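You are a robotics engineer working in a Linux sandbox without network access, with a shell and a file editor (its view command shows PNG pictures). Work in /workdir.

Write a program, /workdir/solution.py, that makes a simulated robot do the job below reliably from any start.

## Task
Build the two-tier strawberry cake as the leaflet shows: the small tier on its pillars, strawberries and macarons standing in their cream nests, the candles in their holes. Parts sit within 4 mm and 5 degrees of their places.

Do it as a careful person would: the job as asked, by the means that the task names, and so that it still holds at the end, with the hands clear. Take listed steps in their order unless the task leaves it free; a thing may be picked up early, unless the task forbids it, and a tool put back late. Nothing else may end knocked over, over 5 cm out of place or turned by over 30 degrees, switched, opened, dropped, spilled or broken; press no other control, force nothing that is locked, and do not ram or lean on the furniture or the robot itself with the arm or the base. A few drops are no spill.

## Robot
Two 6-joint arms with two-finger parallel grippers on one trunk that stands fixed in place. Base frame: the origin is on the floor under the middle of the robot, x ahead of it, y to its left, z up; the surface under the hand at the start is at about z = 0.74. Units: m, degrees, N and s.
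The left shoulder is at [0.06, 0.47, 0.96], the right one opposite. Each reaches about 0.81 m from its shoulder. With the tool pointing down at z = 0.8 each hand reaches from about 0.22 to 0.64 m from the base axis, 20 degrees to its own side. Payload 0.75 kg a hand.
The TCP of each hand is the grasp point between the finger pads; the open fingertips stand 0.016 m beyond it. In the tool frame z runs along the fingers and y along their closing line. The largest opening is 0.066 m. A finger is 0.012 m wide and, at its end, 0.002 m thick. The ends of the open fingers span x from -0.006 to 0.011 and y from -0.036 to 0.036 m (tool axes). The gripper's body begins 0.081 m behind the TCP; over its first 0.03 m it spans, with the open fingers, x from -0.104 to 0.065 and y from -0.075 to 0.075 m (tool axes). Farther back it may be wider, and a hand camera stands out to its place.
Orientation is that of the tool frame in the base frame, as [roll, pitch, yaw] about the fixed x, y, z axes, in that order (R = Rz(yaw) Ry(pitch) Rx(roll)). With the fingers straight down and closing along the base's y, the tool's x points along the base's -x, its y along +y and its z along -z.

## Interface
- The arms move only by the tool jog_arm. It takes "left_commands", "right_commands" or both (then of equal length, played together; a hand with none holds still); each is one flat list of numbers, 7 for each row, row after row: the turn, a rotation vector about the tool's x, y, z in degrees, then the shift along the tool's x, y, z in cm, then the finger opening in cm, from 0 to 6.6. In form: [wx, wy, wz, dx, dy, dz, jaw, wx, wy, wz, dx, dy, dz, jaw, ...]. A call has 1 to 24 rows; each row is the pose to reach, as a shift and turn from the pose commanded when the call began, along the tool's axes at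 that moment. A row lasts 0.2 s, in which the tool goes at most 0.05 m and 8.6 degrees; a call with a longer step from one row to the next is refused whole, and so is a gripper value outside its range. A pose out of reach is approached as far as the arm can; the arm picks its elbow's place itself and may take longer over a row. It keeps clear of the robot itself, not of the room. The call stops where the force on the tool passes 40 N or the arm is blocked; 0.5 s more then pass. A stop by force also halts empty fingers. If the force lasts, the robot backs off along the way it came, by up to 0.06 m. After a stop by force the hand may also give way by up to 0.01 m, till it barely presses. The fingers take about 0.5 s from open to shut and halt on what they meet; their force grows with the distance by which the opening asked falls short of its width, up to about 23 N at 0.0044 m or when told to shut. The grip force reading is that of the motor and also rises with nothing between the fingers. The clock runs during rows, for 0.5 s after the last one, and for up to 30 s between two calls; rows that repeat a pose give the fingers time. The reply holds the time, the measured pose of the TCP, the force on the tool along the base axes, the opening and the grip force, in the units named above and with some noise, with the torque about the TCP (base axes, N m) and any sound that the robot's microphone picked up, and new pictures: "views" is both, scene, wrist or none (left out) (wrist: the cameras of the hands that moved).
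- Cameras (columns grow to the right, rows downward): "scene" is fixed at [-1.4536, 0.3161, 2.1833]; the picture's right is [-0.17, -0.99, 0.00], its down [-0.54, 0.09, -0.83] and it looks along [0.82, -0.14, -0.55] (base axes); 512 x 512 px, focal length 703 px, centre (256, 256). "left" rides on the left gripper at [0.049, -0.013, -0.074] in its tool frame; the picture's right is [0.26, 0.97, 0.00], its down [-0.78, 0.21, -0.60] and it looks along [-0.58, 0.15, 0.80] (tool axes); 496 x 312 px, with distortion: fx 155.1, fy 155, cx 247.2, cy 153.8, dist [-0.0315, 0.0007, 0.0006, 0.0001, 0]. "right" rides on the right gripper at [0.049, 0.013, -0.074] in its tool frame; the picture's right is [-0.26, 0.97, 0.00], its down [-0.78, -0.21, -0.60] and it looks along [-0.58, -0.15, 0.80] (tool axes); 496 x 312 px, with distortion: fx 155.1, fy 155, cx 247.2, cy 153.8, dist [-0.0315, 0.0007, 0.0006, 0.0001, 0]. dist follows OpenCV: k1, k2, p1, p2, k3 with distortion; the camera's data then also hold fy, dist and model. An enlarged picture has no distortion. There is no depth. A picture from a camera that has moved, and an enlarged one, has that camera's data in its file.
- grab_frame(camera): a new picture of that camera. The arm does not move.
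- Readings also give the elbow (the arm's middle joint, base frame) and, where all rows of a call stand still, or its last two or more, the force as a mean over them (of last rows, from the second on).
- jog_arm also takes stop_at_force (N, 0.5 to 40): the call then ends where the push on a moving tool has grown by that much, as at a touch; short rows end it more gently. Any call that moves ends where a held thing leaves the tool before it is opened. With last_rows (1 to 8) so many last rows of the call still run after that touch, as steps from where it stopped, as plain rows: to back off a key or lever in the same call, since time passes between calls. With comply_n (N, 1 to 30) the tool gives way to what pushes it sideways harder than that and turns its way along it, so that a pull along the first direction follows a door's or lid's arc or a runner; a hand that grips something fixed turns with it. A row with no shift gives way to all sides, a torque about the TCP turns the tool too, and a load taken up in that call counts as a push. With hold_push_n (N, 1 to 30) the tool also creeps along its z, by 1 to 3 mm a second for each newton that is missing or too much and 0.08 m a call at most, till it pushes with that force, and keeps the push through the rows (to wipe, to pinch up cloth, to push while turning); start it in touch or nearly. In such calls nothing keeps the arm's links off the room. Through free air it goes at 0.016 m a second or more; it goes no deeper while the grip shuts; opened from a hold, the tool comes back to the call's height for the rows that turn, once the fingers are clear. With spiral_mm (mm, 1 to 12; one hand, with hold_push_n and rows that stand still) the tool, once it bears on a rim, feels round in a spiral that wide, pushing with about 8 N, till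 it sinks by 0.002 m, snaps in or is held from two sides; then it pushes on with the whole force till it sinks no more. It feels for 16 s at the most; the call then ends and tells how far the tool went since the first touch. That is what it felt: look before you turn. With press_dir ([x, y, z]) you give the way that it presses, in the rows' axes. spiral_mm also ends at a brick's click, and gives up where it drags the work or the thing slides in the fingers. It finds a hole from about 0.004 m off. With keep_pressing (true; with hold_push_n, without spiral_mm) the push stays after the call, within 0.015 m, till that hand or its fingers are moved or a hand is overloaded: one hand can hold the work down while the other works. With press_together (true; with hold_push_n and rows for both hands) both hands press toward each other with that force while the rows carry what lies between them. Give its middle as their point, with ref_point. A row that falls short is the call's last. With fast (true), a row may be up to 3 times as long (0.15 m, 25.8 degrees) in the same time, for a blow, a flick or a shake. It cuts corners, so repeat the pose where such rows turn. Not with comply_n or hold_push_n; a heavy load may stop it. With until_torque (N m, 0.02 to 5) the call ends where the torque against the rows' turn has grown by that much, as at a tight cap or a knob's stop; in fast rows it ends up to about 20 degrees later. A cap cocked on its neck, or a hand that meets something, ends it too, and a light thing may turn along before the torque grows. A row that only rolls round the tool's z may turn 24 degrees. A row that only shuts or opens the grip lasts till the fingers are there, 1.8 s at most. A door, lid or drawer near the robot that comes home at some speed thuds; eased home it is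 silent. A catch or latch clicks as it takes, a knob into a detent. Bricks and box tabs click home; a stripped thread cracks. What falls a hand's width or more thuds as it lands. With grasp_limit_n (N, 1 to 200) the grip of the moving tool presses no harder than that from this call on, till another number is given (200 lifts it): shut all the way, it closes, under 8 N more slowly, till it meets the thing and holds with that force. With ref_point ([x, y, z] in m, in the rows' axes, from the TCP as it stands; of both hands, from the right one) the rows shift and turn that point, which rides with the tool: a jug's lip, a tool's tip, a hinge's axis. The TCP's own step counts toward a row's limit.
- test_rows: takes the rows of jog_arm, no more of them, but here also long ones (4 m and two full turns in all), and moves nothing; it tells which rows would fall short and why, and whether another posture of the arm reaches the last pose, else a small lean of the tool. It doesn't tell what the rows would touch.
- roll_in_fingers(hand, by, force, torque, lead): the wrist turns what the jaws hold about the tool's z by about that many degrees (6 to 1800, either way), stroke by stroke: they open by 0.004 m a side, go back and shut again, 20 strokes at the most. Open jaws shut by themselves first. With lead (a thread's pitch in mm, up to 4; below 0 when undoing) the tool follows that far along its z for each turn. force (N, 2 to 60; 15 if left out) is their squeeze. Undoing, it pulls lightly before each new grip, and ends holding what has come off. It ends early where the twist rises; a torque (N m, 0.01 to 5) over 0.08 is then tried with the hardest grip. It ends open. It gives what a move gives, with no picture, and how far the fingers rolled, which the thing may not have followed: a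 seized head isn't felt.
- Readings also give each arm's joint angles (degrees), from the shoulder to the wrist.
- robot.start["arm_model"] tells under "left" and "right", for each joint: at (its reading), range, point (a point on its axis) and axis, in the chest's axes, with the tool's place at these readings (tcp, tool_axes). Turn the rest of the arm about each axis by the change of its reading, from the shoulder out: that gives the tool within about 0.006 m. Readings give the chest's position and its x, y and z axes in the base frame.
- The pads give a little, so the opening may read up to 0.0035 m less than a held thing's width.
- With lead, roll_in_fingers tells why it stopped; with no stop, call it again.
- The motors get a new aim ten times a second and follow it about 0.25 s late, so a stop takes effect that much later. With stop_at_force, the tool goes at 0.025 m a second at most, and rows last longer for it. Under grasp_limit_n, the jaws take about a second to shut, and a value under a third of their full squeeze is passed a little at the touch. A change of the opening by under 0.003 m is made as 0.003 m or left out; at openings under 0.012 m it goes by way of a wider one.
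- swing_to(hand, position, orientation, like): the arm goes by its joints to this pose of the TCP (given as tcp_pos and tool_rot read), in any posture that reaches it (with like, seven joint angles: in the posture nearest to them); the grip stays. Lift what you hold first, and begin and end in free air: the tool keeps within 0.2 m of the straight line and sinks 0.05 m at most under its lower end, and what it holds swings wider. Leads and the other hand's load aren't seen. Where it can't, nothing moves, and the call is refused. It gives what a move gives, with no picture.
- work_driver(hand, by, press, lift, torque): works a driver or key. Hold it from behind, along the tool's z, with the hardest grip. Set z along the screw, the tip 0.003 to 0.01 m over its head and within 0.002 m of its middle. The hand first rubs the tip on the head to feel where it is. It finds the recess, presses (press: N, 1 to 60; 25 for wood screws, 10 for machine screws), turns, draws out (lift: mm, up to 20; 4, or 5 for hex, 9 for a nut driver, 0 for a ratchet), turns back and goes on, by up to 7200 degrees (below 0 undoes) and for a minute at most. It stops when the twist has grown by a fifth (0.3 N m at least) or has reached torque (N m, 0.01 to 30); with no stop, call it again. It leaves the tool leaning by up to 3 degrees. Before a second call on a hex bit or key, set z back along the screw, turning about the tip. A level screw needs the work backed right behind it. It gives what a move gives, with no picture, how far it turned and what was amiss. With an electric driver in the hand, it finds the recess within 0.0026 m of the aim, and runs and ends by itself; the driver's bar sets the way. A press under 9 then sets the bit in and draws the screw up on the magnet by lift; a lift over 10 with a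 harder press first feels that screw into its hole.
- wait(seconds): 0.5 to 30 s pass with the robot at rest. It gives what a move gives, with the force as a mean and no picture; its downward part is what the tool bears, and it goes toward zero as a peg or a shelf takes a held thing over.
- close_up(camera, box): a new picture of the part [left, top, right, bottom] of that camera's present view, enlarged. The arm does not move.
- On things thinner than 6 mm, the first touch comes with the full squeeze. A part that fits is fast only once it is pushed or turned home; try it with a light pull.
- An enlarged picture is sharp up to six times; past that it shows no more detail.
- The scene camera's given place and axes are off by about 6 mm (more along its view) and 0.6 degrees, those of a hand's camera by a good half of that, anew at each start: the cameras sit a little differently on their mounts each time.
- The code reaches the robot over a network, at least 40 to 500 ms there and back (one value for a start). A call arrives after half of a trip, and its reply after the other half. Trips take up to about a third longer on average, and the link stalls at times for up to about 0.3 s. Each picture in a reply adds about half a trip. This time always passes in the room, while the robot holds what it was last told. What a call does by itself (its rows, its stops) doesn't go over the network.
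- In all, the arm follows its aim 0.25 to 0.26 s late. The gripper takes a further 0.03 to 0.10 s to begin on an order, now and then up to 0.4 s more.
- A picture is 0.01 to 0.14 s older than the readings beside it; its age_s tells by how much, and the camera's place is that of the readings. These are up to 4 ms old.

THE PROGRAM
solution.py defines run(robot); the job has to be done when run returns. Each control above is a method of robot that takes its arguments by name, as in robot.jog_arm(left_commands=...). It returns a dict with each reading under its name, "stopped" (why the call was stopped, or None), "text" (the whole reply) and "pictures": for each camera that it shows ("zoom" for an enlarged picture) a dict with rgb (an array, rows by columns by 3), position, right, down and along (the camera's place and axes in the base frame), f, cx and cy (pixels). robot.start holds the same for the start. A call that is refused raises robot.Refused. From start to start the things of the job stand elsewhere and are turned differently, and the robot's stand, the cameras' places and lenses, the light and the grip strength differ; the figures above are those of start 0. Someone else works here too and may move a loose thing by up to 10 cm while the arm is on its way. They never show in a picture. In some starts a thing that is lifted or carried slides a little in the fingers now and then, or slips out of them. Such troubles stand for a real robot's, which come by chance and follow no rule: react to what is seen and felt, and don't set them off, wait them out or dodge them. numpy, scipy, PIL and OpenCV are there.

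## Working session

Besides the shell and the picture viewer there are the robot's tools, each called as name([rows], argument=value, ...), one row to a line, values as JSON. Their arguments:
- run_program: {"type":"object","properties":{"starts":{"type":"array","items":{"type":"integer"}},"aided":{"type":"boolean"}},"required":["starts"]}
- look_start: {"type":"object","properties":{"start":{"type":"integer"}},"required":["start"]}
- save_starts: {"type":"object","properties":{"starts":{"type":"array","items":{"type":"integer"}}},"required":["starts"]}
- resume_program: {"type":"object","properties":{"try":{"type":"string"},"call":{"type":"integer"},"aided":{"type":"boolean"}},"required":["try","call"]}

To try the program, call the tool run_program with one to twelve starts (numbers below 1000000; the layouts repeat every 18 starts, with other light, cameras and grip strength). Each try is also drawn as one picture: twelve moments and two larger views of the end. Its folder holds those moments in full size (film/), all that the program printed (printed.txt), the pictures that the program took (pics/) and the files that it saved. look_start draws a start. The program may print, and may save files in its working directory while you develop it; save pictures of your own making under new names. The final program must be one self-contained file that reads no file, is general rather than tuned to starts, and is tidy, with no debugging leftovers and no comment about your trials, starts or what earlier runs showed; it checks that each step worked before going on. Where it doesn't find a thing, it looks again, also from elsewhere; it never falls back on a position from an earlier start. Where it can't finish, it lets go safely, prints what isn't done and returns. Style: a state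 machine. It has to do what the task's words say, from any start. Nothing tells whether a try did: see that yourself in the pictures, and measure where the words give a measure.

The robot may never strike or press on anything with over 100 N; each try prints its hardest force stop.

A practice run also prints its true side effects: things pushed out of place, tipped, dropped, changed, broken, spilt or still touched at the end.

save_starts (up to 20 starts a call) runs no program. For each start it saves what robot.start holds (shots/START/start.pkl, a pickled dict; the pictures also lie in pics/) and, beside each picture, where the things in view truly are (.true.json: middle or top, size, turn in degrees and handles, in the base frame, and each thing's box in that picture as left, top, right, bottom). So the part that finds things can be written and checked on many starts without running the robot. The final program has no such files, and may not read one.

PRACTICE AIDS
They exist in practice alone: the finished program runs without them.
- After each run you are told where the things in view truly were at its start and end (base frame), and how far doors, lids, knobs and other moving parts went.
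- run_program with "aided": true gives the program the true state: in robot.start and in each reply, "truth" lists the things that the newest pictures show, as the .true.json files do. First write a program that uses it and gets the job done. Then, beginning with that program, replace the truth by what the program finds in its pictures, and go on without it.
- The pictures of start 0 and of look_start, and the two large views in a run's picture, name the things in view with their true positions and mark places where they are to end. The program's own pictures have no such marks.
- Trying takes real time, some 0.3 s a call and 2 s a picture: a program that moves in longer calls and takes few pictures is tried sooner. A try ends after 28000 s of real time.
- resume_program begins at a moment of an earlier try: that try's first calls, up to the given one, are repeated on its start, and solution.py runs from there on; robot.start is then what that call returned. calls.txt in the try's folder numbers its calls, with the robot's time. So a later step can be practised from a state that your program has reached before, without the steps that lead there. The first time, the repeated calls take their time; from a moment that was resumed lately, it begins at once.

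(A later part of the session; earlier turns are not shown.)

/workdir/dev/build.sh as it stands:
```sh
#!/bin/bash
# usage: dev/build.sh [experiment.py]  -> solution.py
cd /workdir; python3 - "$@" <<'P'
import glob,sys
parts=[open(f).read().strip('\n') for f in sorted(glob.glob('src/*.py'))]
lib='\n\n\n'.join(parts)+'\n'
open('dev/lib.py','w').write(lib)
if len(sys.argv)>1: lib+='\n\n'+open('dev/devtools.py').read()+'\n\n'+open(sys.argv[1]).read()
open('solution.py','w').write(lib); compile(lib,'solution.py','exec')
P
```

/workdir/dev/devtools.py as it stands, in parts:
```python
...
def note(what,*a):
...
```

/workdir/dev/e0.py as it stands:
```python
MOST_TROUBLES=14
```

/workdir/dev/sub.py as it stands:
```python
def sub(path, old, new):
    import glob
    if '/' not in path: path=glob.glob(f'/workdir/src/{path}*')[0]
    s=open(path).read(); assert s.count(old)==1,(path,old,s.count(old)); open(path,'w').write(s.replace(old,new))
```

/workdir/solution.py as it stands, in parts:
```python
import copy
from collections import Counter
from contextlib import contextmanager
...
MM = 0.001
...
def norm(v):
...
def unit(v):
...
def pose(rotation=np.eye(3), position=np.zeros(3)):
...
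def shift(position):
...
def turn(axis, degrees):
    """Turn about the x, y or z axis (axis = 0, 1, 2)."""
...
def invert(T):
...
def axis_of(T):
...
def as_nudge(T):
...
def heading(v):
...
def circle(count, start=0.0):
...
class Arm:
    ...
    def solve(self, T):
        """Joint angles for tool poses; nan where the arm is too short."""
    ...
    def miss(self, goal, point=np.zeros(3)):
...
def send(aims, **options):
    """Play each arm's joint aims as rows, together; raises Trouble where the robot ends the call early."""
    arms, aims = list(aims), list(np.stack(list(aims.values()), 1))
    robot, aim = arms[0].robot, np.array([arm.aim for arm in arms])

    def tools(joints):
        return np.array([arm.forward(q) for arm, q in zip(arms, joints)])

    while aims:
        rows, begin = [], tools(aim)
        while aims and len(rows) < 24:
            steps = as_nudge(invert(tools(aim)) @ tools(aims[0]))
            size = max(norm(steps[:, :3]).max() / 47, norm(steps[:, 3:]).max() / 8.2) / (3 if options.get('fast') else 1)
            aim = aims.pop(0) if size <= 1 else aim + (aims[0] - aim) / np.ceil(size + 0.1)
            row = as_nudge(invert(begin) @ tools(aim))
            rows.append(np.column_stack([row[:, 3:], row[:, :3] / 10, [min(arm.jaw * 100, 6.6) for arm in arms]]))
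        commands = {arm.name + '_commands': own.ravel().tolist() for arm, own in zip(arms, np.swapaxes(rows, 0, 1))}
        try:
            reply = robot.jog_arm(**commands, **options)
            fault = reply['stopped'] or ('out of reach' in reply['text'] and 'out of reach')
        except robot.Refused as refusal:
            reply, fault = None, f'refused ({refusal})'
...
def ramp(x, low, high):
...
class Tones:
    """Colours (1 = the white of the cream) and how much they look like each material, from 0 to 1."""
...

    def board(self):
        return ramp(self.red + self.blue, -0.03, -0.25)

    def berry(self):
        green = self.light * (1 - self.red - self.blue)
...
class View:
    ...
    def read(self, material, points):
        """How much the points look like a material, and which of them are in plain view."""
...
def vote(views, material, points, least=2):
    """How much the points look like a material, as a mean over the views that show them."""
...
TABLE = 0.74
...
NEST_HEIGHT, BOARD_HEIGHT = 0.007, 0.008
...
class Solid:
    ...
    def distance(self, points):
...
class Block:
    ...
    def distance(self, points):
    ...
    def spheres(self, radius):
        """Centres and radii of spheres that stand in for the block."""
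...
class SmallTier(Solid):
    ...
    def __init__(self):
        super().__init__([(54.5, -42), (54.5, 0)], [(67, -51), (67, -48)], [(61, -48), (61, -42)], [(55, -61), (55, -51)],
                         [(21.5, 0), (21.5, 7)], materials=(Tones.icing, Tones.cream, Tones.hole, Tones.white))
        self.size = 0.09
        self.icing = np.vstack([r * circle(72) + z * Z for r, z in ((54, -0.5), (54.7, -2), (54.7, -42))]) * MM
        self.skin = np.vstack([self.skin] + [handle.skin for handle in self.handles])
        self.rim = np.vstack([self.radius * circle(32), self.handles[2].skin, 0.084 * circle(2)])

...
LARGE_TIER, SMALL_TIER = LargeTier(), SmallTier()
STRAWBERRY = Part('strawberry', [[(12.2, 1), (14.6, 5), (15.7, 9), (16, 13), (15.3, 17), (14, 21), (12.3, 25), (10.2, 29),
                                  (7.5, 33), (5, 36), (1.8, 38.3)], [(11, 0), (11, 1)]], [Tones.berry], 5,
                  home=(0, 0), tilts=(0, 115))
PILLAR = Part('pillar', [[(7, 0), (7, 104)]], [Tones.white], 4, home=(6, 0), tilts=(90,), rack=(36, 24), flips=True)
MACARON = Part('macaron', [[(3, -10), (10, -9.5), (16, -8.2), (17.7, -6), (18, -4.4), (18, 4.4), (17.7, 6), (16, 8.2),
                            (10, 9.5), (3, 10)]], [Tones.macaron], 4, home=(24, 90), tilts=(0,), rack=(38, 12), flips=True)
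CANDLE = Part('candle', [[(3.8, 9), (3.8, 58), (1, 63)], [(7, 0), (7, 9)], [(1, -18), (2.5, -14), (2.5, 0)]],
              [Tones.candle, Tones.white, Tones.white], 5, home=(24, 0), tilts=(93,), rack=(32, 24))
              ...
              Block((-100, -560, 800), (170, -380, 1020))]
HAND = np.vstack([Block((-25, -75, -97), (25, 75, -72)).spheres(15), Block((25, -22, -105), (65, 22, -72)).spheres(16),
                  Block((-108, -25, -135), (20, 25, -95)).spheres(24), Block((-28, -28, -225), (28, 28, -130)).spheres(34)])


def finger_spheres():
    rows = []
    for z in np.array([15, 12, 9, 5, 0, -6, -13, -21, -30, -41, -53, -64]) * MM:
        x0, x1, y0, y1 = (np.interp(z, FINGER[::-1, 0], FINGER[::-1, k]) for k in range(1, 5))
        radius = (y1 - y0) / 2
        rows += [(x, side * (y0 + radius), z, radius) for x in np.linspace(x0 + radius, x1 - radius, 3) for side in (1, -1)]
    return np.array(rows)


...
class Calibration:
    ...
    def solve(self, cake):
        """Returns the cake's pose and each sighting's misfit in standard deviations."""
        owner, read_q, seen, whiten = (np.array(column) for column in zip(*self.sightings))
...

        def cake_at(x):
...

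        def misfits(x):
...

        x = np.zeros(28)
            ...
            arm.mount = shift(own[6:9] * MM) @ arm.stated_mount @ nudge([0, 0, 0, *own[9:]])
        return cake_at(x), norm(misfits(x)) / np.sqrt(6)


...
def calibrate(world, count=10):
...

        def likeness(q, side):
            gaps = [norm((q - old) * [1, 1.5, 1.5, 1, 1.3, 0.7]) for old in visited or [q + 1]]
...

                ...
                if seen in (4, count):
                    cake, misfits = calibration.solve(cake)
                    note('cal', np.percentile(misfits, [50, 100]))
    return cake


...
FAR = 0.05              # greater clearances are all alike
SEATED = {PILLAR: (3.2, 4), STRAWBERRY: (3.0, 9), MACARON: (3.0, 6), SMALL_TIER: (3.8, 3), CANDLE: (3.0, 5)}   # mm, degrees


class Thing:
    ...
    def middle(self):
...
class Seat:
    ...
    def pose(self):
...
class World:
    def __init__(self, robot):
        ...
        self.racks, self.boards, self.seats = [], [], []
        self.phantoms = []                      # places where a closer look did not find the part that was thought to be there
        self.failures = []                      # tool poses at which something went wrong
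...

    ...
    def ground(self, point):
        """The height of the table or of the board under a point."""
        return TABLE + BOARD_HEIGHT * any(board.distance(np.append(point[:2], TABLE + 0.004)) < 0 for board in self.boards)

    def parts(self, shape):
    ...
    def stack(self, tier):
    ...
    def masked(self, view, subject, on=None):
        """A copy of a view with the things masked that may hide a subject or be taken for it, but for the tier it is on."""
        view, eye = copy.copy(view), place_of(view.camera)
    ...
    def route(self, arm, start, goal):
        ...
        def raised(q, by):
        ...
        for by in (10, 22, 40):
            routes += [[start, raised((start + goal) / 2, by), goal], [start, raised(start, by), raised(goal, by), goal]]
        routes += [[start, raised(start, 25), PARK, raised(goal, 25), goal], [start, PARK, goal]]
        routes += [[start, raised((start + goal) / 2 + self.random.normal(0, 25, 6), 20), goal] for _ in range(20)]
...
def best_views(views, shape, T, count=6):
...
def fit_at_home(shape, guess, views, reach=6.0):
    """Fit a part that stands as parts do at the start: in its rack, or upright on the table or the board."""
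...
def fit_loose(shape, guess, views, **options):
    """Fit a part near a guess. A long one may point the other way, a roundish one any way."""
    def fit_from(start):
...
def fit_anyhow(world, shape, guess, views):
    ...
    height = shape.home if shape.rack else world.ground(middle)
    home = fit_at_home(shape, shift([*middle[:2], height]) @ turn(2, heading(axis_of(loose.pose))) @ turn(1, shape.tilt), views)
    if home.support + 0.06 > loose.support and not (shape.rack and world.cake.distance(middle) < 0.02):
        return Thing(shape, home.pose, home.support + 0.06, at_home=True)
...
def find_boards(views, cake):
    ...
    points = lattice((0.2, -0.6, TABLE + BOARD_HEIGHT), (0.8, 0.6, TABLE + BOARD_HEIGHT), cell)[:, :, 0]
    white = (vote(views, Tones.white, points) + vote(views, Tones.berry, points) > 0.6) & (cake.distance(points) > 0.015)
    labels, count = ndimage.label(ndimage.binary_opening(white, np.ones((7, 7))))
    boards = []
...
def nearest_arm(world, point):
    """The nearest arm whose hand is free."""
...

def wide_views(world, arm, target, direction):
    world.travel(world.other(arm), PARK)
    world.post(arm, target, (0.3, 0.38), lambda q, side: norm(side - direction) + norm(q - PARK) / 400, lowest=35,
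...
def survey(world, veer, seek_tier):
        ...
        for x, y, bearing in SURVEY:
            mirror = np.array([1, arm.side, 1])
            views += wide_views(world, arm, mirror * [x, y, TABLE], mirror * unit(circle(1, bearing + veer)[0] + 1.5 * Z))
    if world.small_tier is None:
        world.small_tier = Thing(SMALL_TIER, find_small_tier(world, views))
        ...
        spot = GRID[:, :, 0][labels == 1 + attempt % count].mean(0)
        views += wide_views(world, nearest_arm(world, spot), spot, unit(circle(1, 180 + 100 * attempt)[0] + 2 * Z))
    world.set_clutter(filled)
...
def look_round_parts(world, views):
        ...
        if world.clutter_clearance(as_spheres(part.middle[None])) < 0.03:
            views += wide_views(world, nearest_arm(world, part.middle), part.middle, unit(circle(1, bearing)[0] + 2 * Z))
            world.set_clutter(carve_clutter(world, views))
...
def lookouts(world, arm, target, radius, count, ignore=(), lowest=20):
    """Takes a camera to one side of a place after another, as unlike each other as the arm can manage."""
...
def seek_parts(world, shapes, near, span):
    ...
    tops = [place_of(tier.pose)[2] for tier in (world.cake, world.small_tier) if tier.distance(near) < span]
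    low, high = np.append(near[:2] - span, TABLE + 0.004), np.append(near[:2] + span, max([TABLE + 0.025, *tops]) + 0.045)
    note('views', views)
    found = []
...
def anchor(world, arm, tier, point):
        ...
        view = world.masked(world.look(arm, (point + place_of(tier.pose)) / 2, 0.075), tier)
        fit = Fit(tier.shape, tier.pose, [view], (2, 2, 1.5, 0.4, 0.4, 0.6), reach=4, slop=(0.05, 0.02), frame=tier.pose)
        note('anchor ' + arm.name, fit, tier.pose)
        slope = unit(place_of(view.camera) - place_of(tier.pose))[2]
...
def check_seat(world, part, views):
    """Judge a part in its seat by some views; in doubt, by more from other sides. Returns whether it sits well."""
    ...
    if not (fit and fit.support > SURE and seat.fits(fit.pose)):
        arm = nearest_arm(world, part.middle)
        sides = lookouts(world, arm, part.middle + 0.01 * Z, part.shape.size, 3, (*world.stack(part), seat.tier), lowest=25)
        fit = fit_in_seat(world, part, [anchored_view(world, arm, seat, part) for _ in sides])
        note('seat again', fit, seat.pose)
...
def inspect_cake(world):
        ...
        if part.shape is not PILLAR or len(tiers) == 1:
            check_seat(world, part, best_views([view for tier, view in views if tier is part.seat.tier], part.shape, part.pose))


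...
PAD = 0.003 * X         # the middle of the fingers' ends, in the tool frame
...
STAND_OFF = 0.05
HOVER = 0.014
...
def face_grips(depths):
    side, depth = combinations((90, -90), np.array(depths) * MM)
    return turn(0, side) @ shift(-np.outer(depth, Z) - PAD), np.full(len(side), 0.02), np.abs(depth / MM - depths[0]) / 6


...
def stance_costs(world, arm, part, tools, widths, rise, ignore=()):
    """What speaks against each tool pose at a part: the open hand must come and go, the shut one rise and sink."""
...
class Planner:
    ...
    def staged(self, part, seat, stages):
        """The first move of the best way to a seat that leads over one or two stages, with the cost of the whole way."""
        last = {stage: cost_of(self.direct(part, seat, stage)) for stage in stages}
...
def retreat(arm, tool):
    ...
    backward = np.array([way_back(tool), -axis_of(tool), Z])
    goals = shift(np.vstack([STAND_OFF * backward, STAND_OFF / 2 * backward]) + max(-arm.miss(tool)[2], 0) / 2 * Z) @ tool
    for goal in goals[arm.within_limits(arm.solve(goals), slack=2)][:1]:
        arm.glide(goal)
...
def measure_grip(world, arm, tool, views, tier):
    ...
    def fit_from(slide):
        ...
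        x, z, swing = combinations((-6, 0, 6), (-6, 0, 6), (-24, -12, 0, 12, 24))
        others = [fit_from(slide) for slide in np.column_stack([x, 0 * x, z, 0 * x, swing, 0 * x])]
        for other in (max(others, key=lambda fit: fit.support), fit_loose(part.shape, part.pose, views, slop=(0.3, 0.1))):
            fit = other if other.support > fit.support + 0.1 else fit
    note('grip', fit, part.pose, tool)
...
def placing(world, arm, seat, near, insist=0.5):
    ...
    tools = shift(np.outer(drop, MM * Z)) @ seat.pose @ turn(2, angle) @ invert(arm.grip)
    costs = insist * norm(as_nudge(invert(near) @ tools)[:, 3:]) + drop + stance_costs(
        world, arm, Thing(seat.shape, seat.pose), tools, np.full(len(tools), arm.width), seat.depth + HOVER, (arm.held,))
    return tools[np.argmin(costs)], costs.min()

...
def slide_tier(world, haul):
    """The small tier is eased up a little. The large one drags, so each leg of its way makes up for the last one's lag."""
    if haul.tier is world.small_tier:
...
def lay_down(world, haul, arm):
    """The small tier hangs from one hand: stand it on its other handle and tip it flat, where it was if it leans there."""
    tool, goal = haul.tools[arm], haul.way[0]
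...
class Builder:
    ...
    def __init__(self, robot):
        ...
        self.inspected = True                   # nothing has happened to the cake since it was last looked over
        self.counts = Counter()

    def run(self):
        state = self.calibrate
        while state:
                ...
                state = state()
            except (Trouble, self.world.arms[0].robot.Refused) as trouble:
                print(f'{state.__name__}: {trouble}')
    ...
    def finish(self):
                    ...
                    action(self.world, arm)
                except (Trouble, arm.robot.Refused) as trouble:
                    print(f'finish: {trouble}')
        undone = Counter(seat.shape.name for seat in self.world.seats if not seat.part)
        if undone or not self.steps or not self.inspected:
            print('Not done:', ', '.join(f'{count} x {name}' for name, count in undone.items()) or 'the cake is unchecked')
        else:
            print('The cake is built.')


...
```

```bash
cd /workdir/dev; cat > ed1.py <<'E'
from sub import sub
sub('20','''            size = max(norm(steps[:, :3]).max() / 47, norm(steps[:, 3:]).max() / 8.2) / (3 if options.get('fast') else 1)
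''','''            size = max(norm(steps[:, :3]).max() / 47, norm(steps[:, 3:]).max() / 8.2) / stride
''')
sub('20','''    robot, aim = arms[0].robot, np.array([arm.aim for arm in arms])
''','''    robot, aim, stride = arms[0].robot, np.array([arm.aim for arm in arms]), 3 if options.get('fast') else 1
''')
sub('30','''    def board(self):
        return ramp(self.red + self.blue, -0.03, -0.25)

''','')
sub('40','''[(61, -48), (61, -42)], [(55, -61), (55, -51)],
                         [(21.5, 0), (21.5, 7)], materials=''','''[(61, -48), (61, -42)],
                         [(55, -61), (55, -51)], [(21.5, 0), (21.5, 7)],
                         materials=''')
sub('40','''(12.3, 25), (10.2, 29),
                                  (7.5, 33), (5, 36), (1.8, 38.3)], [(11, 0), (11, 1)]], [Tones.berry], 5,
                  home''','''(12.3, 25),
                                  (10.2, 29), (7.5, 33), (5, 36), (1.8, 38.3)], [(11, 0), (11, 1)]],
                  [Tones.berry], 5, home''')
sub('40','''(10, 9.5), (3, 10)]], [Tones.macaron]''','''(10, 9.5), (3, 10)]],
               [Tones.macaron]''')
sub('40','''HAND = np.vstack([Block((-25, -75, -97), (25, 75, -72)).spheres(15), Block((25, -22, -105), (65, 22, -72)).spheres(16),
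                  Block((-108, -25, -135), (20, 25, -95)).spheres(24), Block((-28, -28, -225), (28, 28, -130)).spheres(34)])
''','''HAND = np.vstack([Block((-25, -75, -97), (25, 75, -72)).spheres(15),
                  Block((25, -22, -105), (65, 22, -72)).spheres(16),
                  Block((-108, -25, -135), (20, 25, -95)).spheres(24),
                  Block((-28, -28, -225), (28, 28, -130)).spheres(34)])
''')
sub('40','''np.linspace(x0 + radius, x1 - radius, 3) for side in (1, -1)]''','''np.linspace(x0 + radius, x1 - radius, 3)
                 for side in (1, -1)]''')
sub('55','''SEATED = {PILLAR: (3.2, 4), STRAWBERRY: (3.0, 9), MACARON: (3.0, 6), SMALL_TIER: (3.8, 3), CANDLE: (3.0, 5)}   # mm, degrees
''','''SEATED = {PILLAR: (3.2, 4), STRAWBERRY: (3.0, 9), MACARON: (3.0, 6),      # how far off, in mm and degrees,
          SMALL_TIER: (3.8, 3), CANDLE: (3.0, 5)}                         # a part may seem that sits well
''')
sub('55','# places where a closer look did not find the part that was thought to be there','# places where a closer look did not bear a part out')
sub('55','''        return TABLE + BOARD_HEIGHT * any(board.distance(np.append(point[:2], TABLE + 0.004)) < 0 for board in self.boards)
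''','''        below = np.append(point[:2], TABLE + 0.004)
        return TABLE + BOARD_HEIGHT * any(board.distance(below) < 0 for board in self.boards)
''')
sub('55','''A copy of a view with the things masked that may hide a subject or be taken for it, but for the tier it is on.''','''A copy of a view with the things masked that may hide a subject or be taken for it, but for its tier.''')
sub('55','''goal], [start, raised(start, by), raised(goal, by), goal]]''','''goal],
                       [start, raised(start, by), raised(goal, by), goal]]''')
sub('60','''    home = fit_at_home(shape, shift([*middle[:2], height]) @ turn(2, heading(axis_of(loose.pose))) @ turn(1, shape.tilt), views)
''','''    attitude = turn(2, heading(axis_of(loose.pose))) @ turn(1, shape.tilt)
    home = fit_at_home(shape, shift([*middle[:2], height]) @ attitude, views)
''')
sub('60','''    white = (vote(views, Tones.white, points) + vote(views, Tones.berry, points) > 0.6) & (cake.distance(points) > 0.015)
''','''    white = vote(views, Tones.white, points) + vote(views, Tones.berry, points) > 0.6
    white &= cake.distance(points) > 0.015
''')
sub('65','''def wide_views(world, arm, target, direction):
''','''def wide_views(world, arm, target, bearing, slope=2.0):
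    direction = unit(circle(1, bearing)[0] + slope * Z)
''')
sub('65','''            mirror = np.array([1, arm.side, 1])
            views += wide_views(world, arm, mirror * [x, y, TABLE], mirror * unit(circle(1, bearing + veer)[0] + 1.5 * Z))
''','''            views += wide_views(world, arm, np.array([x, arm.side * y, TABLE]), arm.side * (bearing + veer), slope=1.5)
''')
sub('65','unit(circle(1, 180 + 100 * attempt)[0] + 2 * Z))','180 + 100 * attempt)')
sub('65','part.middle, unit(circle(1, bearing)[0] + 2 * Z))','part.middle, bearing)')
sub('65','''    low, high = np.append(near[:2] - span, TABLE + 0.004), np.append(near[:2] + span, max([TABLE + 0.025, *tops]) + 0.045)
''','''    low = np.append(near[:2] - span, TABLE + 0.004)
    high = np.append(near[:2] + span, max([TABLE + 0.025, *tops]) + 0.045)
''')
sub('65','''(2, 2, 1.5, 0.4, 0.4, 0.6), reach=4, slop=(0.05, 0.02), frame=tier.pose)''','''(2, 2, 1.5, 0.4, 0.4, 0.6), reach=4, slop=(0.05, 0.02),
                  frame=tier.pose)''')
sub('65','''        arm = nearest_arm(world, part.middle)
        sides = lookouts(world, arm, part.middle + 0.01 * Z, part.shape.size, 3, (*world.stack(part), seat.tier), lowest=25)
''','''        arm, ignore = nearest_arm(world, part.middle), (*world.stack(part), seat.tier)
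        sides = lookouts(world, arm, part.middle + 0.01 * Z, part.shape.size, 3, ignore, lowest=25)
''')
sub('65','''            check_seat(world, part, best_views([view for tier, view in views if tier is part.seat.tier], part.shape, part.pose))
''','''            own = [view for tier, view in views if tier is part.seat.tier]
            check_seat(world, part, best_views(own, part.shape, part.pose))
''')
sub('70','''    return turn(0, side) @ shift(-np.outer(depth, Z) - PAD), np.full(len(side), 0.02), np.abs(depth / MM - depths[0]) / 6
''','''    tool = turn(0, side) @ shift(-np.outer(depth, Z) - PAD)
    return tool, np.full(len(side), 0.02), np.abs(depth / MM - depths[0]) / 6
''')
sub('70','''The first move of the best way to a seat that leads over one or two stages, with the cost of the whole way.''','''The first move of the best way to a seat over one or two stages, with the cost of the whole way.''')
sub('80','''    goals = shift(np.vstack([STAND_OFF * backward, STAND_OFF / 2 * backward]) + max(-arm.miss(tool)[2], 0) / 2 * Z) @ tool
''','''    steps = np.vstack([STAND_OFF * backward, STAND_OFF / 2 * backward])
    goals = shift(steps + max(-arm.miss(tool)[2], 0) / 2 * Z) @ tool
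''')
sub('80','''        others = [fit_from(slide) for slide in np.column_stack([x, 0 * x, z, 0 * x, swing, 0 * x])]
        for other in (max(others, key=lambda fit: fit.support), fit_loose(part.shape, part.pose, views, slop=(0.3, 0.1))):
''','''        slid = max(map(fit_from, np.column_stack([x, 0 * x, z, 0 * x, swing, 0 * x])), key=lambda fit: fit.support)
        for other in (slid, fit_loose(part.shape, part.pose, views, slop=(0.3, 0.1))):
''')
sub('80','''    costs = insist * norm(as_nudge(invert(near) @ tools)[:, 3:]) + drop + stance_costs(
        world, arm, Thing(seat.shape, seat.pose), tools, np.full(len(tools), arm.width), seat.depth + HOVER, (arm.held,))
''','''    widths, seated = np.full(len(tools), arm.width), Thing(seat.shape, seat.pose)
    costs = (insist * norm(as_nudge(invert(near) @ tools)[:, 3:]) + drop
             + stance_costs(world, arm, seated, tools, widths, seat.depth + HOVER, (arm.held,)))
''')
sub('85','''The small tier is eased up a little. The large one drags, so each leg of its way makes up for the last one's lag.''','''The small tier is eased up a little. The large one drags, so each leg makes up for the last one's lag.''')
sub('85','''The small tier hangs from one hand: stand it on its other handle and tip it flat, where it was if it leans there.''','''The small tier hangs from one hand: stand it on its other handle and tip it flat, on the spot if it leans.''')
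sub('90','''        undone = Counter(seat.shape.name for seat in self.world.seats if not seat.part)
        if undone or not self.steps or not self.inspected:
            print('Not done:', ', '.join(f'{count} x {name}' for name, count in undone.items()) or 'the cake is unchecked')
        else:
            print('The cake is built.')
''','''        empty = Counter(seat.shape.name for seat in self.world.seats if not seat.part)
        undone = [f'{count} x {name}' for name, count in empty.items()] if self.steps else ['the whole cake']
        undone += [] if self.inspected else ['the last look over the cake']
        print('Not done: ' + ', '.join(undone) if undone else 'The cake is built.')
''')
sub('90','''        self.counts = Counter()

''','''        self.counts = Counter()
        self.mishaps = (Trouble, robot.Refused, ArithmeticError, IndexError, ValueError, cv2.error)

''')
sub('90','except (Trouble, self.world.arms[0].robot.Refused) as trouble:','except self.mishaps as trouble:')
sub('90','except (Trouble, arm.robot.Refused) as trouble:','except self.mishaps as trouble:')
sub('50','''        """Returns the cake's pose and each sighting's misfit in standard deviations."""''','''        """Sets the arms' offsets and mounts, and returns the cake's pose."""''')
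sub('50','''        return cake_at(x), norm(misfits(x)) / np.sqrt(6)
''','''        note('cal', np.percentile(norm(misfits(x)) / np.sqrt(6), [50, 100]))
        return cake_at(x)
''')
sub('50','''                    cake, misfits = calibration.solve(cake)
                    note('cal', np.percentile(misfits, [50, 100]))
''','''                    cake = calibration.solve(cake)
''')
sub('50','def likeness(q, side):','def likeness(q, _):')
sub('10','''import copy
''','''"""Builds the two-tier strawberry cake with two arms.

The hands' cameras are calibrated on the large tier and then survey the table. A state machine (Builder, at the end)
works through the leaflet: pillars, strawberries, macarons, the small tier, its strawberry, the candles. Each part is
measured before it is gripped, again in the hand over its seat, and once more in the seat.
"""
import copy
''')
E
python3 ed1.py; cd ..; awk 'length>120 {print FILENAME":"FNR": "$0}' src/*.py | cut -c5-; python3 - <<'E'
s=open('/workdir/dev/build.sh').read()
if 'strip' not in s.split('len(sys.argv)')[1]:
    s=s.replace("open('solution.py','w').write(lib)","else: lib=re.sub(r'^ *note\\(.*\\n','',lib,flags=re.M)   # strip the logging\nopen('solution.py','w').write(lib)").replace('import glob,sys','import glob,re,sys')
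    open('/workdir/dev/build.sh','w').write(s)
E
cat dev/build.sh; dev/build.sh; grep -c 'note(' solution.py; wc -l solution.py; grep -n "mishaps\|trouble" dev/devtools.py
```

```text
#!/bin/bash
# usage: dev/build.sh [experiment.py]  -> solution.py
cd /workdir; python3 - "$@" <<'P'
import glob,re,sys
parts=[open(f).read().strip('\n') for f in sorted(glob.glob('src/*.py'))]
lib='\n\n\n'.join(parts)+'\n'
open('dev/lib.py','w').write(lib)
if len(sys.argv)>1: lib+='\n\n'+open('dev/devtools.py').read()+'\n\n'+open(sys.argv[1]).read()
else: lib=re.sub(r'^ *note\(.*\n','',lib,flags=re.M)   # strip the logging
open('solution.py','w').write(lib); compile(lib,'solution.py','exec')
P
0
2705 solution.py
63:    tr,obj.trouble=obj.trouble,None
65:    obj.trouble=tr
```

```bash
cd /workdir/dev; cat > ed1.py <<'E'
from sub import sub
sub('90','''        self.mishaps = (Trouble, robot.Refused, ArithmeticError, IndexError, ValueError, cv2.error)

''','''
    @property
    def mishaps(self):
        """A step that didn't work, a refused call, or a computation that a poor picture has upset."""
        return Trouble, self.world.arms[0].robot.Refused, ArithmeticError, IndexError, ValueError, cv2.error

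''')
E
python3 ed1.py; cd ..; echo "MOST_TROUBLES=22" > dev/e0.py; dev/build.sh dev/e0.py
```

```text
(no output)
```

run_program(starts=[37,21,25,30,31,42,46,47], aided=true)

```text
start 37: the program ran to its end; ended at 2578 s after 1273 calls; force stops 0; side effects: none; picture: runs/055_start37/film.png
truly, at the start (base frame, m): large cake tier middle [0.546, -0.052, 0.781], turned -88.0 degrees; small cake tier middle [0.38, -0.361, 0.774], turned -150.0 degrees; cake pillar middle [0.639, -0.255, 0.798], turned -91.0 degrees; cake pillar middle [0.638, -0.307, 0.798], turned -91.0 degrees; cake pillar middle [0.637, -0.359, 0.798], turned -91.0 degrees; cake pillar middle [0.637, -0.411, 0.798], turned -91.0 degrees; birthday candle middle [0.588, -0.24, 0.788], turned -91.0 degrees; birthday candle middle [0.587, -0.286, 0.788], turned -91.0 degrees; birthday candle middle [0.586, -0.332, 0.788], turned -91.0 degrees; birthday candle middle [0.585, -0.378, 0.788], turned -91.0 degrees; birthday candle middle [0.584, -0.424, 0.788], turned -91.0 degrees; hulled strawberry middle [0.721, 0.277, 0.759], turned -52.0 degrees; hulled strawberry middle [0.644, 0.381, 0.759], turned -78.0 degrees; hulled strawberry middle [0.325, -0.043, 0.759], turned -151.0 degrees; hulled strawberry middle [0.289, 0.304, 0.759], turned -52.0 degrees; hulled strawberry middle [0.445, 0.088, 0.754], turned -176.0 degrees
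truly, at the end (base frame, m): large cake tier middle [0.514, -0.055, 0.781], turned -83.0 degrees; small cake tier middle [0.514, -0.055, 0.892], turned -83.0 degrees; cake pillar middle [0.48, -0.028, 0.818], turned -50.0 degrees; cake pillar middle [0.548, -0.081, 0.818], turned -49.0 degrees; cake pillar middle [0.487, -0.089, 0.818], turned -49.0 degrees; birthday candle middle [0.523, -0.014, 0.942], turned -44.0 degrees; birthday candle middle [0.556, -0.05, 0.942], turned -41.0 degrees; birthday candle middle [0.478, -0.035, 0.942], turned -63.0 degrees; birthday candle middle [0.484, -0.085, 0.942], turned -61.0 degrees; birthday candle middle [0.533, -0.094, 0.942], turned -59.0 degrees; hulled strawberry middle [0.514, -0.055, 0.939], turned -57.0 degrees; hulled strawberry middle [0.566, 0.011, 0.835], turned -170.0 degrees; hulled strawberry middle [0.579, -0.107, 0.835], turned 1.0 degrees; hulled strawberry middle [0.46, -0.122, 0.835], turned 137.0 degrees; hulled strawberry middle [0.447, -0.003, 0.835], turned -85.0 degrees; pistachio macaron middle [0.524, -0.142, 0.834], turned -174.0 degrees
insert: the macaron cannot be made out in the left hand
slide_tier: a move ended early: stopped in row 18 (right hand): the held thing left the tool; the commanded pose is now the measured one
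The cake is built.

start 21: the program ran to its end; ended at 2344 s after 1127 calls; force stops 0; side effects: none; picture: runs/055_start21/film.png
truly, at the start (base frame, m): large cake tier middle [0.56, -0.012, 0.781], turned -91.0 degrees; small cake tier middle [0.352, -0.297, 0.774], turned -117.0 degrees; cake pillar middle [0.652, -0.262, 0.798], turned -100.0 degrees; cake pillar middle [0.634, -0.364, 0.798], turned -100.0 degrees; cake pillar middle [0.625, -0.415, 0.798], turned -100.0 degrees; birthday candle middle [0.587, -0.329, 0.788], turned -100.0 degrees; birthday candle middle [0.579, -0.375, 0.788], turned -100.0 degrees; birthday candle middle [0.571, -0.42, 0.788], turned -100.0 degrees; hulled strawberry middle [0.354, 0.166, 0.759], turned -144.0 degrees; hulled strawberry middle [0.511, 0.184, 0.767], turned -163.0 degrees; hulled strawberry middle [0.284, 0.386, 0.759], turned -62.0 degrees; hulled strawberry middle [0.578, 0.177, 0.759], turned -99.0 degrees; hulled strawberry middle [0.385, -0.022, 0.759], turned -114.0 degrees; pistachio macaron middle [0.587, 0.406, 0.764], turned 0.0 degrees; pistachio macaron middle [0.594, 0.354, 0.764], turned 0.0 degrees; pistachio macaron middle [0.601, 0.303, 0.764], turned 0.0 degrees
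truly, at the end (base frame, m): large cake tier middle [0.527, -0.034, 0.781], turned -86.0 degrees; small cake tier middle [0.528, -0.034, 0.892], turned -86.0 degrees; cake pillar middle [0.556, -0.001, 0.818], turned -7.0 degrees; cake pillar middle [0.56, -0.062, 0.818], turned -75.0 degrees; cake pillar middle [0.495, -0.006, 0.818], turned -42.0 degrees; cake pillar middle [0.499, -0.066, 0.818], turned -53.0 degrees; birthday candle middle [0.539, 0.007, 0.942], turned -49.0 degrees; birthday candle middle [0.57, -0.031, 0.942], turned -46.0 degrees; birthday candle middle [0.493, -0.012, 0.942], turned -44.0 degrees; birthday candle middle [0.544, -0.073, 0.942], turned -37.0 degrees; birthday candle middle [0.496, -0.061, 0.942], turned -7.0 degrees; hulled strawberry middle [0.583, 0.03, 0.835], turned 59.0 degrees; hulled strawberry middle [0.471, -0.097, 0.835], turned -73.0 degrees; hulled strawberry middle [0.529, -0.034, 0.939], turned 63.0 degrees; hulled strawberry middle [0.464, 0.021, 0.835], turned -113.0 degrees; hulled strawberry middle [0.591, -0.089, 0.835], turned -30.0 degrees
slide_tier: a move ended early: stopped in row 15 (right hand): the held thing left the tool; the commanded pose is now the measured one
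The cake is built.

start 25: the program ran to its end; ended at 2713 s after 1246 calls; force stops 0; side effects: none; picture: runs/055_start25/film.png
truly, at the start (base frame, m): large cake tier middle [0.461, 0.056, 0.781], turned -172.0 degrees; small cake tier middle [0.347, -0.235, 0.774], turned -48.0 degrees; cake pillar middle [0.634, -0.187, 0.798], turned -78.0 degrees; cake pillar middle [0.644, -0.238, 0.798], turned -78.0 degrees; cake pillar middle [0.654, -0.289, 0.798], turned -78.0 degrees; cake pillar middle [0.665, -0.34, 0.798], turned -78.0 degrees; birthday candle middle [0.58, -0.184, 0.788], turned -78.0 degrees; birthday candle middle [0.598, -0.274, 0.788], turned -78.0 degrees; birthday candle middle [0.608, -0.319, 0.788], turned -78.0 degrees; birthday candle middle [0.617, -0.364, 0.788], turned -78.0 degrees; hulled strawberry middle [0.397, 0.512, 0.759], turned 148.0 degrees; hulled strawberry middle [0.655, 0.287, 0.759], turned -41.0 degrees; hulled strawberry middle [0.757, 0.385, 0.759], turned -62.0 degrees; hulled strawberry middle [0.29, 0.346, 0.759], turned 141.0 degrees; hulled strawberry middle [0.455, 0.408, 0.767], turned -159.0 degrees; pistachio macaron middle [0.586, 0.408, 0.764], turned -30.0 degrees
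truly, at the end (base frame, m): large cake tier middle [0.461, 0.056, 0.781], turned -172.0 degrees; small cake tier middle [0.461, 0.056, 0.892], turned -82.0 degrees; cake pillar middle [0.487, 0.09, 0.818], turned -33.0 degrees; cake pillar middle [0.435, 0.021, 0.818], turned -48.0 degrees; cake pillar middle [0.427, 0.082, 0.818], turned -48.0 degrees; cake pillar middle [0.496, 0.03, 0.818], turned -49.0 degrees; birthday candle middle [0.469, 0.097, 0.942], turned 23.0 degrees; birthday candle middle [0.425, 0.075, 0.942], turned -13.0 degrees; birthday candle middle [0.48, 0.018, 0.942], turned -65.0 degrees; birthday candle middle [0.431, 0.026, 0.942], turned 8.0 degrees; hulled strawberry middle [0.513, 0.124, 0.835], turned 75.0 degrees; hulled strawberry middle [0.393, 0.107, 0.835], turned -30.0 degrees; hulled strawberry middle [0.461, 0.055, 0.939], turned -85.0 degrees; hulled strawberry middle [0.41, -0.011, 0.835], turned -142.0 degrees; hulled strawberry middle [0.53, 0.005, 0.835], turned 119.0 degrees; pistachio macaron middle [0.55, 0.068, 0.834], turned -82.0 degrees
insert: the pillar could not be lined up with its seat
insert: the pillar could not be lined up with its seat
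The cake is built.

start 30: the program ran to its end; ended at 2839 s after 1499 calls; force stops 0; side effects: none; picture: runs/055_start30/film.png
truly, at the start (base frame, m): large cake tier middle [0.493, -0.005, 0.781], turned -89.0 degrees; small cake tier middle [0.364, -0.268, 0.774], turned 158.0 degrees; cake pillar middle [0.629, -0.295, 0.798], turned -97.0 degrees; cake pillar middle [0.622, -0.347, 0.798], turned -97.0 degrees; cake pillar middle [0.616, -0.398, 0.798], turned -97.0 degrees; birthday candle middle [0.574, -0.314, 0.788], turned -97.0 degrees; birthday candle middle [0.568, -0.36, 0.788], turned -97.0 degrees; birthday candle middle [0.562, -0.406, 0.788], turned -97.0 degrees; hulled strawberry middle [0.671, 0.133, 0.759], turned 89.0 degrees; hulled strawberry middle [0.397, 0.384, 0.767], turned 81.0 degrees; hulled strawberry middle [0.539, 0.168, 0.759], turned 166.0 degrees; hulled strawberry middle [0.707, 0.364, 0.759], turned 68.0 degrees; pistachio macaron middle [0.597, 0.358, 0.764], turned -16.0 degrees; pistachio macaron middle [0.597, 0.306, 0.764], turned -16.0 degrees; pistachio macaron middle [0.597, 0.254, 0.764], turned -16.0 degrees; pistachio macaron middle [0.597, 0.202, 0.764], turned -16.0 degrees
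truly, at the end (base frame, m): large cake tier middle [0.494, -0.045, 0.781], turned -88.0 degrees; small cake tier middle [0.495, -0.046, 0.892], turned -89.0 degrees; cake pillar middle [0.463, -0.016, 0.818], turned -55.0 degrees; cake pillar middle [0.525, -0.075, 0.818], turned -54.0 degrees; cake pillar middle [0.465, -0.077, 0.818], turned -55.0 degrees; birthday candle middle [0.507, -0.006, 0.942], turned -60.0 degrees; birthday candle middle [0.537, -0.045, 0.942], turned -63.0 degrees; birthday candle middle [0.461, -0.022, 0.942], turned -63.0 degrees; birthday candle middle [0.509, -0.086, 0.942], turned -65.0 degrees; birthday candle middle [0.461, -0.071, 0.942], turned -23.0 degrees; hulled strawberry middle [0.496, -0.046, 0.939], turned 54.0 degrees; hulled strawberry middle [0.552, 0.016, 0.835], turned -170.0 degrees; hulled strawberry middle [0.432, 0.013, 0.835], turned 160.0 degrees; hulled strawberry middle [0.556, -0.104, 0.835], turned -166.0 degrees; hulled strawberry middle [0.435, -0.107, 0.835], turned 53.0 degrees; pistachio macaron middle [0.496, -0.133, 0.834], turned -178.0 degrees
reach: the strawberry is not where it was
a candle does not sit well
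The cake is built.

start 31: the program ran to its end; ended at 2430 s after 1148 calls; force stops 0; side effects: none; picture: runs/055_start31/film.png
truly, at the start (base frame, m): large cake tier middle [0.431, -0.062, 0.781], turned -176.0 degrees; small cake tier middle [0.374, -0.38, 0.774], turned 135.0 degrees; cake pillar middle [0.634, -0.305, 0.798], turned -88.0 degrees; cake pillar middle [0.635, -0.357, 0.798], turned -88.0 degrees; cake pillar middle [0.637, -0.409, 0.798], turned -88.0 degrees; cake pillar middle [0.639, -0.461, 0.798], turned -88.0 degrees; birthday candle middle [0.581, -0.293, 0.788], turned -88.0 degrees; birthday candle middle [0.583, -0.339, 0.788], turned -88.0 degrees; birthday candle middle [0.586, -0.431, 0.788], turned -88.0 degrees; hulled strawberry middle [0.686, 0.22, 0.759], turned -130.0 degrees; hulled strawberry middle [0.59, 0.427, 0.759], turned -46.0 degrees; hulled strawberry middle [0.557, 0.221, 0.759], turned 143.0 degrees; hulled strawberry middle [0.353, 0.367, 0.759], turned 114.0 degrees; pistachio macaron middle [0.597, 0.308, 0.764], turned 15.0 degrees; pistachio macaron middle [0.597, 0.256, 0.764], turned 15.0 degrees; pistachio macaron middle [0.597, 0.204, 0.764], turned 15.0 degrees
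truly, at the end (base frame, m): large cake tier middle [0.474, -0.062, 0.781], turned -176.0 degrees; small cake tier middle [0.475, -0.062, 0.892], turned -86.0 degrees; cake pillar middle [0.507, -0.09, 0.818], turned -75.0 degrees; cake pillar middle [0.441, -0.034, 0.818], turned -26.0 degrees; cake pillar middle [0.446, -0.095, 0.818], turned -52.0 degrees; birthday candle middle [0.486, -0.021, 0.942], turned -59.0 degrees; birthday candle middle [0.517, -0.059, 0.942], turned -65.0 degrees; birthday candle middle [0.44, -0.04, 0.942], turned -55.0 degrees; birthday candle middle [0.491, -0.101, 0.942], turned -36.0 degrees; birthday candle middle [0.442, -0.089, 0.942], turned 12.0 degrees; hulled strawberry middle [0.538, -0.117, 0.835], turned 57.0 degrees; hulled strawberry middle [0.419, -0.126, 0.835], turned -108.0 degrees; hulled strawberry middle [0.41, -0.007, 0.835], turned -146.0 degrees; hulled strawberry middle [0.475, -0.061, 0.939], turned 61.0 degrees; hulled strawberry middle [0.53, 0.002, 0.835], turned -153.0 degrees; pistachio macaron middle [0.48, -0.149, 0.834], turned -175.0 degrees
slide_tier: a move ended early: stopped in row 18 (right hand): the held thing left the tool; the commanded pose is now the measured one
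The cake is built.

start 42: the program ran to its end; ended at 2211 s after 1113 calls; force stops 0; side effects: none; picture: runs/055_start42/film.png
truly, at the start (base frame, m): large cake tier middle [0.434, -0.007, 0.781], turned -93.0 degrees; small cake tier middle [0.43, -0.303, 0.774], turned -157.0 degrees; cake pillar middle [0.624, -0.229, 0.798], turned -91.0 degrees; cake pillar middle [0.624, -0.281, 0.798], turned -91.0 degrees; cake pillar middle [0.623, -0.333, 0.798], turned -91.0 degrees; cake pillar middle [0.623, -0.385, 0.798], turned -91.0 degrees; birthday candle middle [0.573, -0.215, 0.788], turned -91.0 degrees; birthday candle middle [0.572, -0.261, 0.788], turned -91.0 degrees; birthday candle middle [0.572, -0.307, 0.788], turned -91.0 degrees; birthday candle middle [0.571, -0.353, 0.788], turned -91.0 degrees; birthday candle middle [0.571, -0.399, 0.788], turned -91.0 degrees; hulled strawberry middle [0.324, 0.399, 0.759], turned -176.0 degrees; hulled strawberry middle [0.392, 0.136, 0.754], turned 165.0 degrees; hulled strawberry middle [0.625, 0.417, 0.759], turned -60.0 degrees; hulled strawberry middle [0.533, 0.409, 0.759], turned 120.0 degrees; hulled strawberry middle [0.649, 0.272, 0.759], turned 12.0 degrees
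truly, at the end (base frame, m): large cake tier middle [0.435, -0.007, 0.781], turned -93.0 degrees; small cake tier middle [0.434, -0.007, 0.892], turned -93.0 degrees; cake pillar middle [0.467, 0.022, 0.818], turned -60.0 degrees; cake pillar middle [0.406, 0.025, 0.818], turned -37.0 degrees; cake pillar middle [0.463, -0.039, 0.818], turned -61.0 degrees; cake pillar middle [0.402, -0.035, 0.818], turned -60.0 degrees; birthday candle middle [0.45, 0.033, 0.942], turned -53.0 degrees; birthday candle middle [0.477, -0.009, 0.942], turned -36.0 degrees; birthday candle middle [0.402, 0.02, 0.942], turned -57.0 degrees; birthday candle middle [0.445, -0.048, 0.942], turned -62.0 degrees; birthday candle middle [0.399, -0.029, 0.942], turned -6.0 degrees; hulled strawberry middle [0.378, 0.056, 0.835], turned 148.0 degrees; hulled strawberry middle [0.434, -0.007, 0.939], turned -65.0 degrees; hulled strawberry middle [0.371, -0.064, 0.835], turned -74.0 degrees; hulled strawberry middle [0.498, 0.049, 0.835], turned 17.0 degrees; hulled strawberry middle [0.49, -0.07, 0.835], turned 16.0 degrees
The cake is built.

start 46: the program ran to its end; ended at 2473 s after 1234 calls; force stops 0; side effects: none; picture: runs/055_start46/film.png
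truly, at the start (base frame, m): large cake tier middle [0.494, -0.039, 0.781], turned -89.0 degrees; small cake tier middle [0.361, -0.377, 0.774], turned 63.0 degrees; cake pillar middle [0.618, -0.233, 0.798], turned -93.0 degrees; cake pillar middle [0.615, -0.285, 0.798], turned -93.0 degrees; cake pillar middle [0.612, -0.337, 0.798], turned -93.0 degrees; cake pillar middle [0.61, -0.389, 0.798], turned -93.0 degrees; birthday candle middle [0.567, -0.216, 0.788], turned -93.0 degrees; birthday candle middle [0.564, -0.262, 0.788], turned -93.0 degrees; birthday candle middle [0.562, -0.308, 0.788], turned -93.0 degrees; birthday candle middle [0.559, -0.354, 0.788], turned -93.0 degrees; birthday candle middle [0.557, -0.4, 0.788], turned -93.0 degrees; hulled strawberry middle [0.731, 0.175, 0.759], turned 67.0 degrees; hulled strawberry middle [0.458, 0.18, 0.767], turned 85.0 degrees; hulled strawberry middle [0.449, 0.367, 0.767], turned 130.0 degrees; hulled strawberry middle [0.73, 0.254, 0.759], turned -70.0 degrees; hulled strawberry middle [0.331, 0.189, 0.759], turned -128.0 degrees
truly, at the end (base frame, m): large cake tier middle [0.477, -0.057, 0.781], turned -89.0 degrees; small cake tier middle [0.477, -0.057, 0.892], turned -89.0 degrees; cake pillar middle [0.507, -0.026, 0.818], turned -78.0 degrees; cake pillar middle [0.507, -0.087, 0.818], turned -78.0 degrees; cake pillar middle [0.446, -0.027, 0.818], turned -55.0 degrees; cake pillar middle [0.447, -0.088, 0.818], turned -75.0 degrees; birthday candle middle [0.49, -0.017, 0.942], turned -48.0 degrees; birthday candle middle [0.519, -0.056, 0.942], turned -48.0 degrees; birthday candle middle [0.443, -0.032, 0.942], turned -60.0 degrees; birthday candle middle [0.491, -0.097, 0.942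], turned -67.0 degrees; birthday candle middle [0.444, -0.082, 0.942], turned -65.0 degrees; hulled strawberry middle [0.476, -0.056, 0.939], turned 37.0 degrees; hulled strawberry middle [0.417, -0.118, 0.835], turned -137.0 degrees; hulled strawberry middle [0.416, 0.002, 0.835], turned 80.0 degrees; hulled strawberry middle [0.536, 0.004, 0.835], turned -119.0 degrees; hulled strawberry middle [0.537, -0.117, 0.835], turned -96.0 degrees
The cake is built.

start 47: the program ran to its end; ended at 2295 s after 1149 calls; force stops 0; side effects: none; picture: runs/055_start47/film.png
truly, at the start (base frame, m): large cake tier middle [0.53, -0.061, 0.781], turned -90.0 degrees; small cake tier middle [0.373, -0.322, 0.774], turned 73.0 degrees; cake pillar middle [0.613, -0.3, 0.798], turned -78.0 degrees; cake pillar middle [0.623, -0.351, 0.798], turned -78.0 degrees; cake pillar middle [0.634, -0.402, 0.798], turned -78.0 degrees; hulled strawberry middle [0.319, 0.036, 0.759], turned 71.0 degrees; hulled strawberry middle [0.698, 0.21, 0.759], turned -111.0 degrees; hulled strawberry middle [0.325, -0.088, 0.759], turned -177.0 degrees; hulled strawberry middle [0.472, 0.076, 0.754], turned -7.0 degrees; hulled strawberry middle [0.4, 0.405, 0.759], turned -145.0 degrees; pistachio macaron middle [0.612, 0.307, 0.764], turned -14.0 degrees; pistachio macaron middle [0.607, 0.255, 0.764], turned -14.0 degrees; pistachio macaron middle [0.602, 0.204, 0.764], turned -16.0 degrees; pistachio macaron middle [0.597, 0.152, 0.764], turned -16.0 degrees; berry board middle [0.467, 0.23, 0.744], turned -90.0 degrees; macaron holder middle [0.604, 0.23, 0.746], turned -96.0 degrees
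truly, at the end (base frame, m): large cake tier middle [0.502, -0.079, 0.781], turned -92.0 degrees; small cake tier middle [0.501, -0.079, 0.892], turned -92.0 degrees; cake pillar middle [0.47, -0.109, 0.818], turned -58.0 degrees; cake pillar middle [0.472, -0.048, 0.818], turned -36.0 degrees; birthday candle middle [0.516, -0.04, 0.942], turned -135.0 degrees; birthday candle middle [0.544, -0.081, 0.942], turned -65.0 degrees; birthday candle middle [0.468, -0.054, 0.942], turned -57.0 degrees; birthday candle middle [0.513, -0.12, 0.942], turned -53.0 degrees; birthday candle middle [0.467, -0.103, 0.942], turned -38.0 degrees; hulled strawberry middle [0.439, -0.137, 0.835], turned 45.0 degrees; hulled strawberry middle [0.443, -0.017, 0.835], turned -129.0 degrees; hulled strawberry middle [0.559, -0.14, 0.835], turned 164.0 degrees; hulled strawberry middle [0.502, -0.08, 0.939], turned 94.0 degrees; hulled strawberry middle [0.563, -0.02, 0.835], turned 15.0 degrees; pistachio macaron middle [0.499, -0.168, 0.834], turned 178.0 degrees; pistachio macaron middle [0.59, -0.082, 0.834], turned 88.0 degrees
The cake is built.
```

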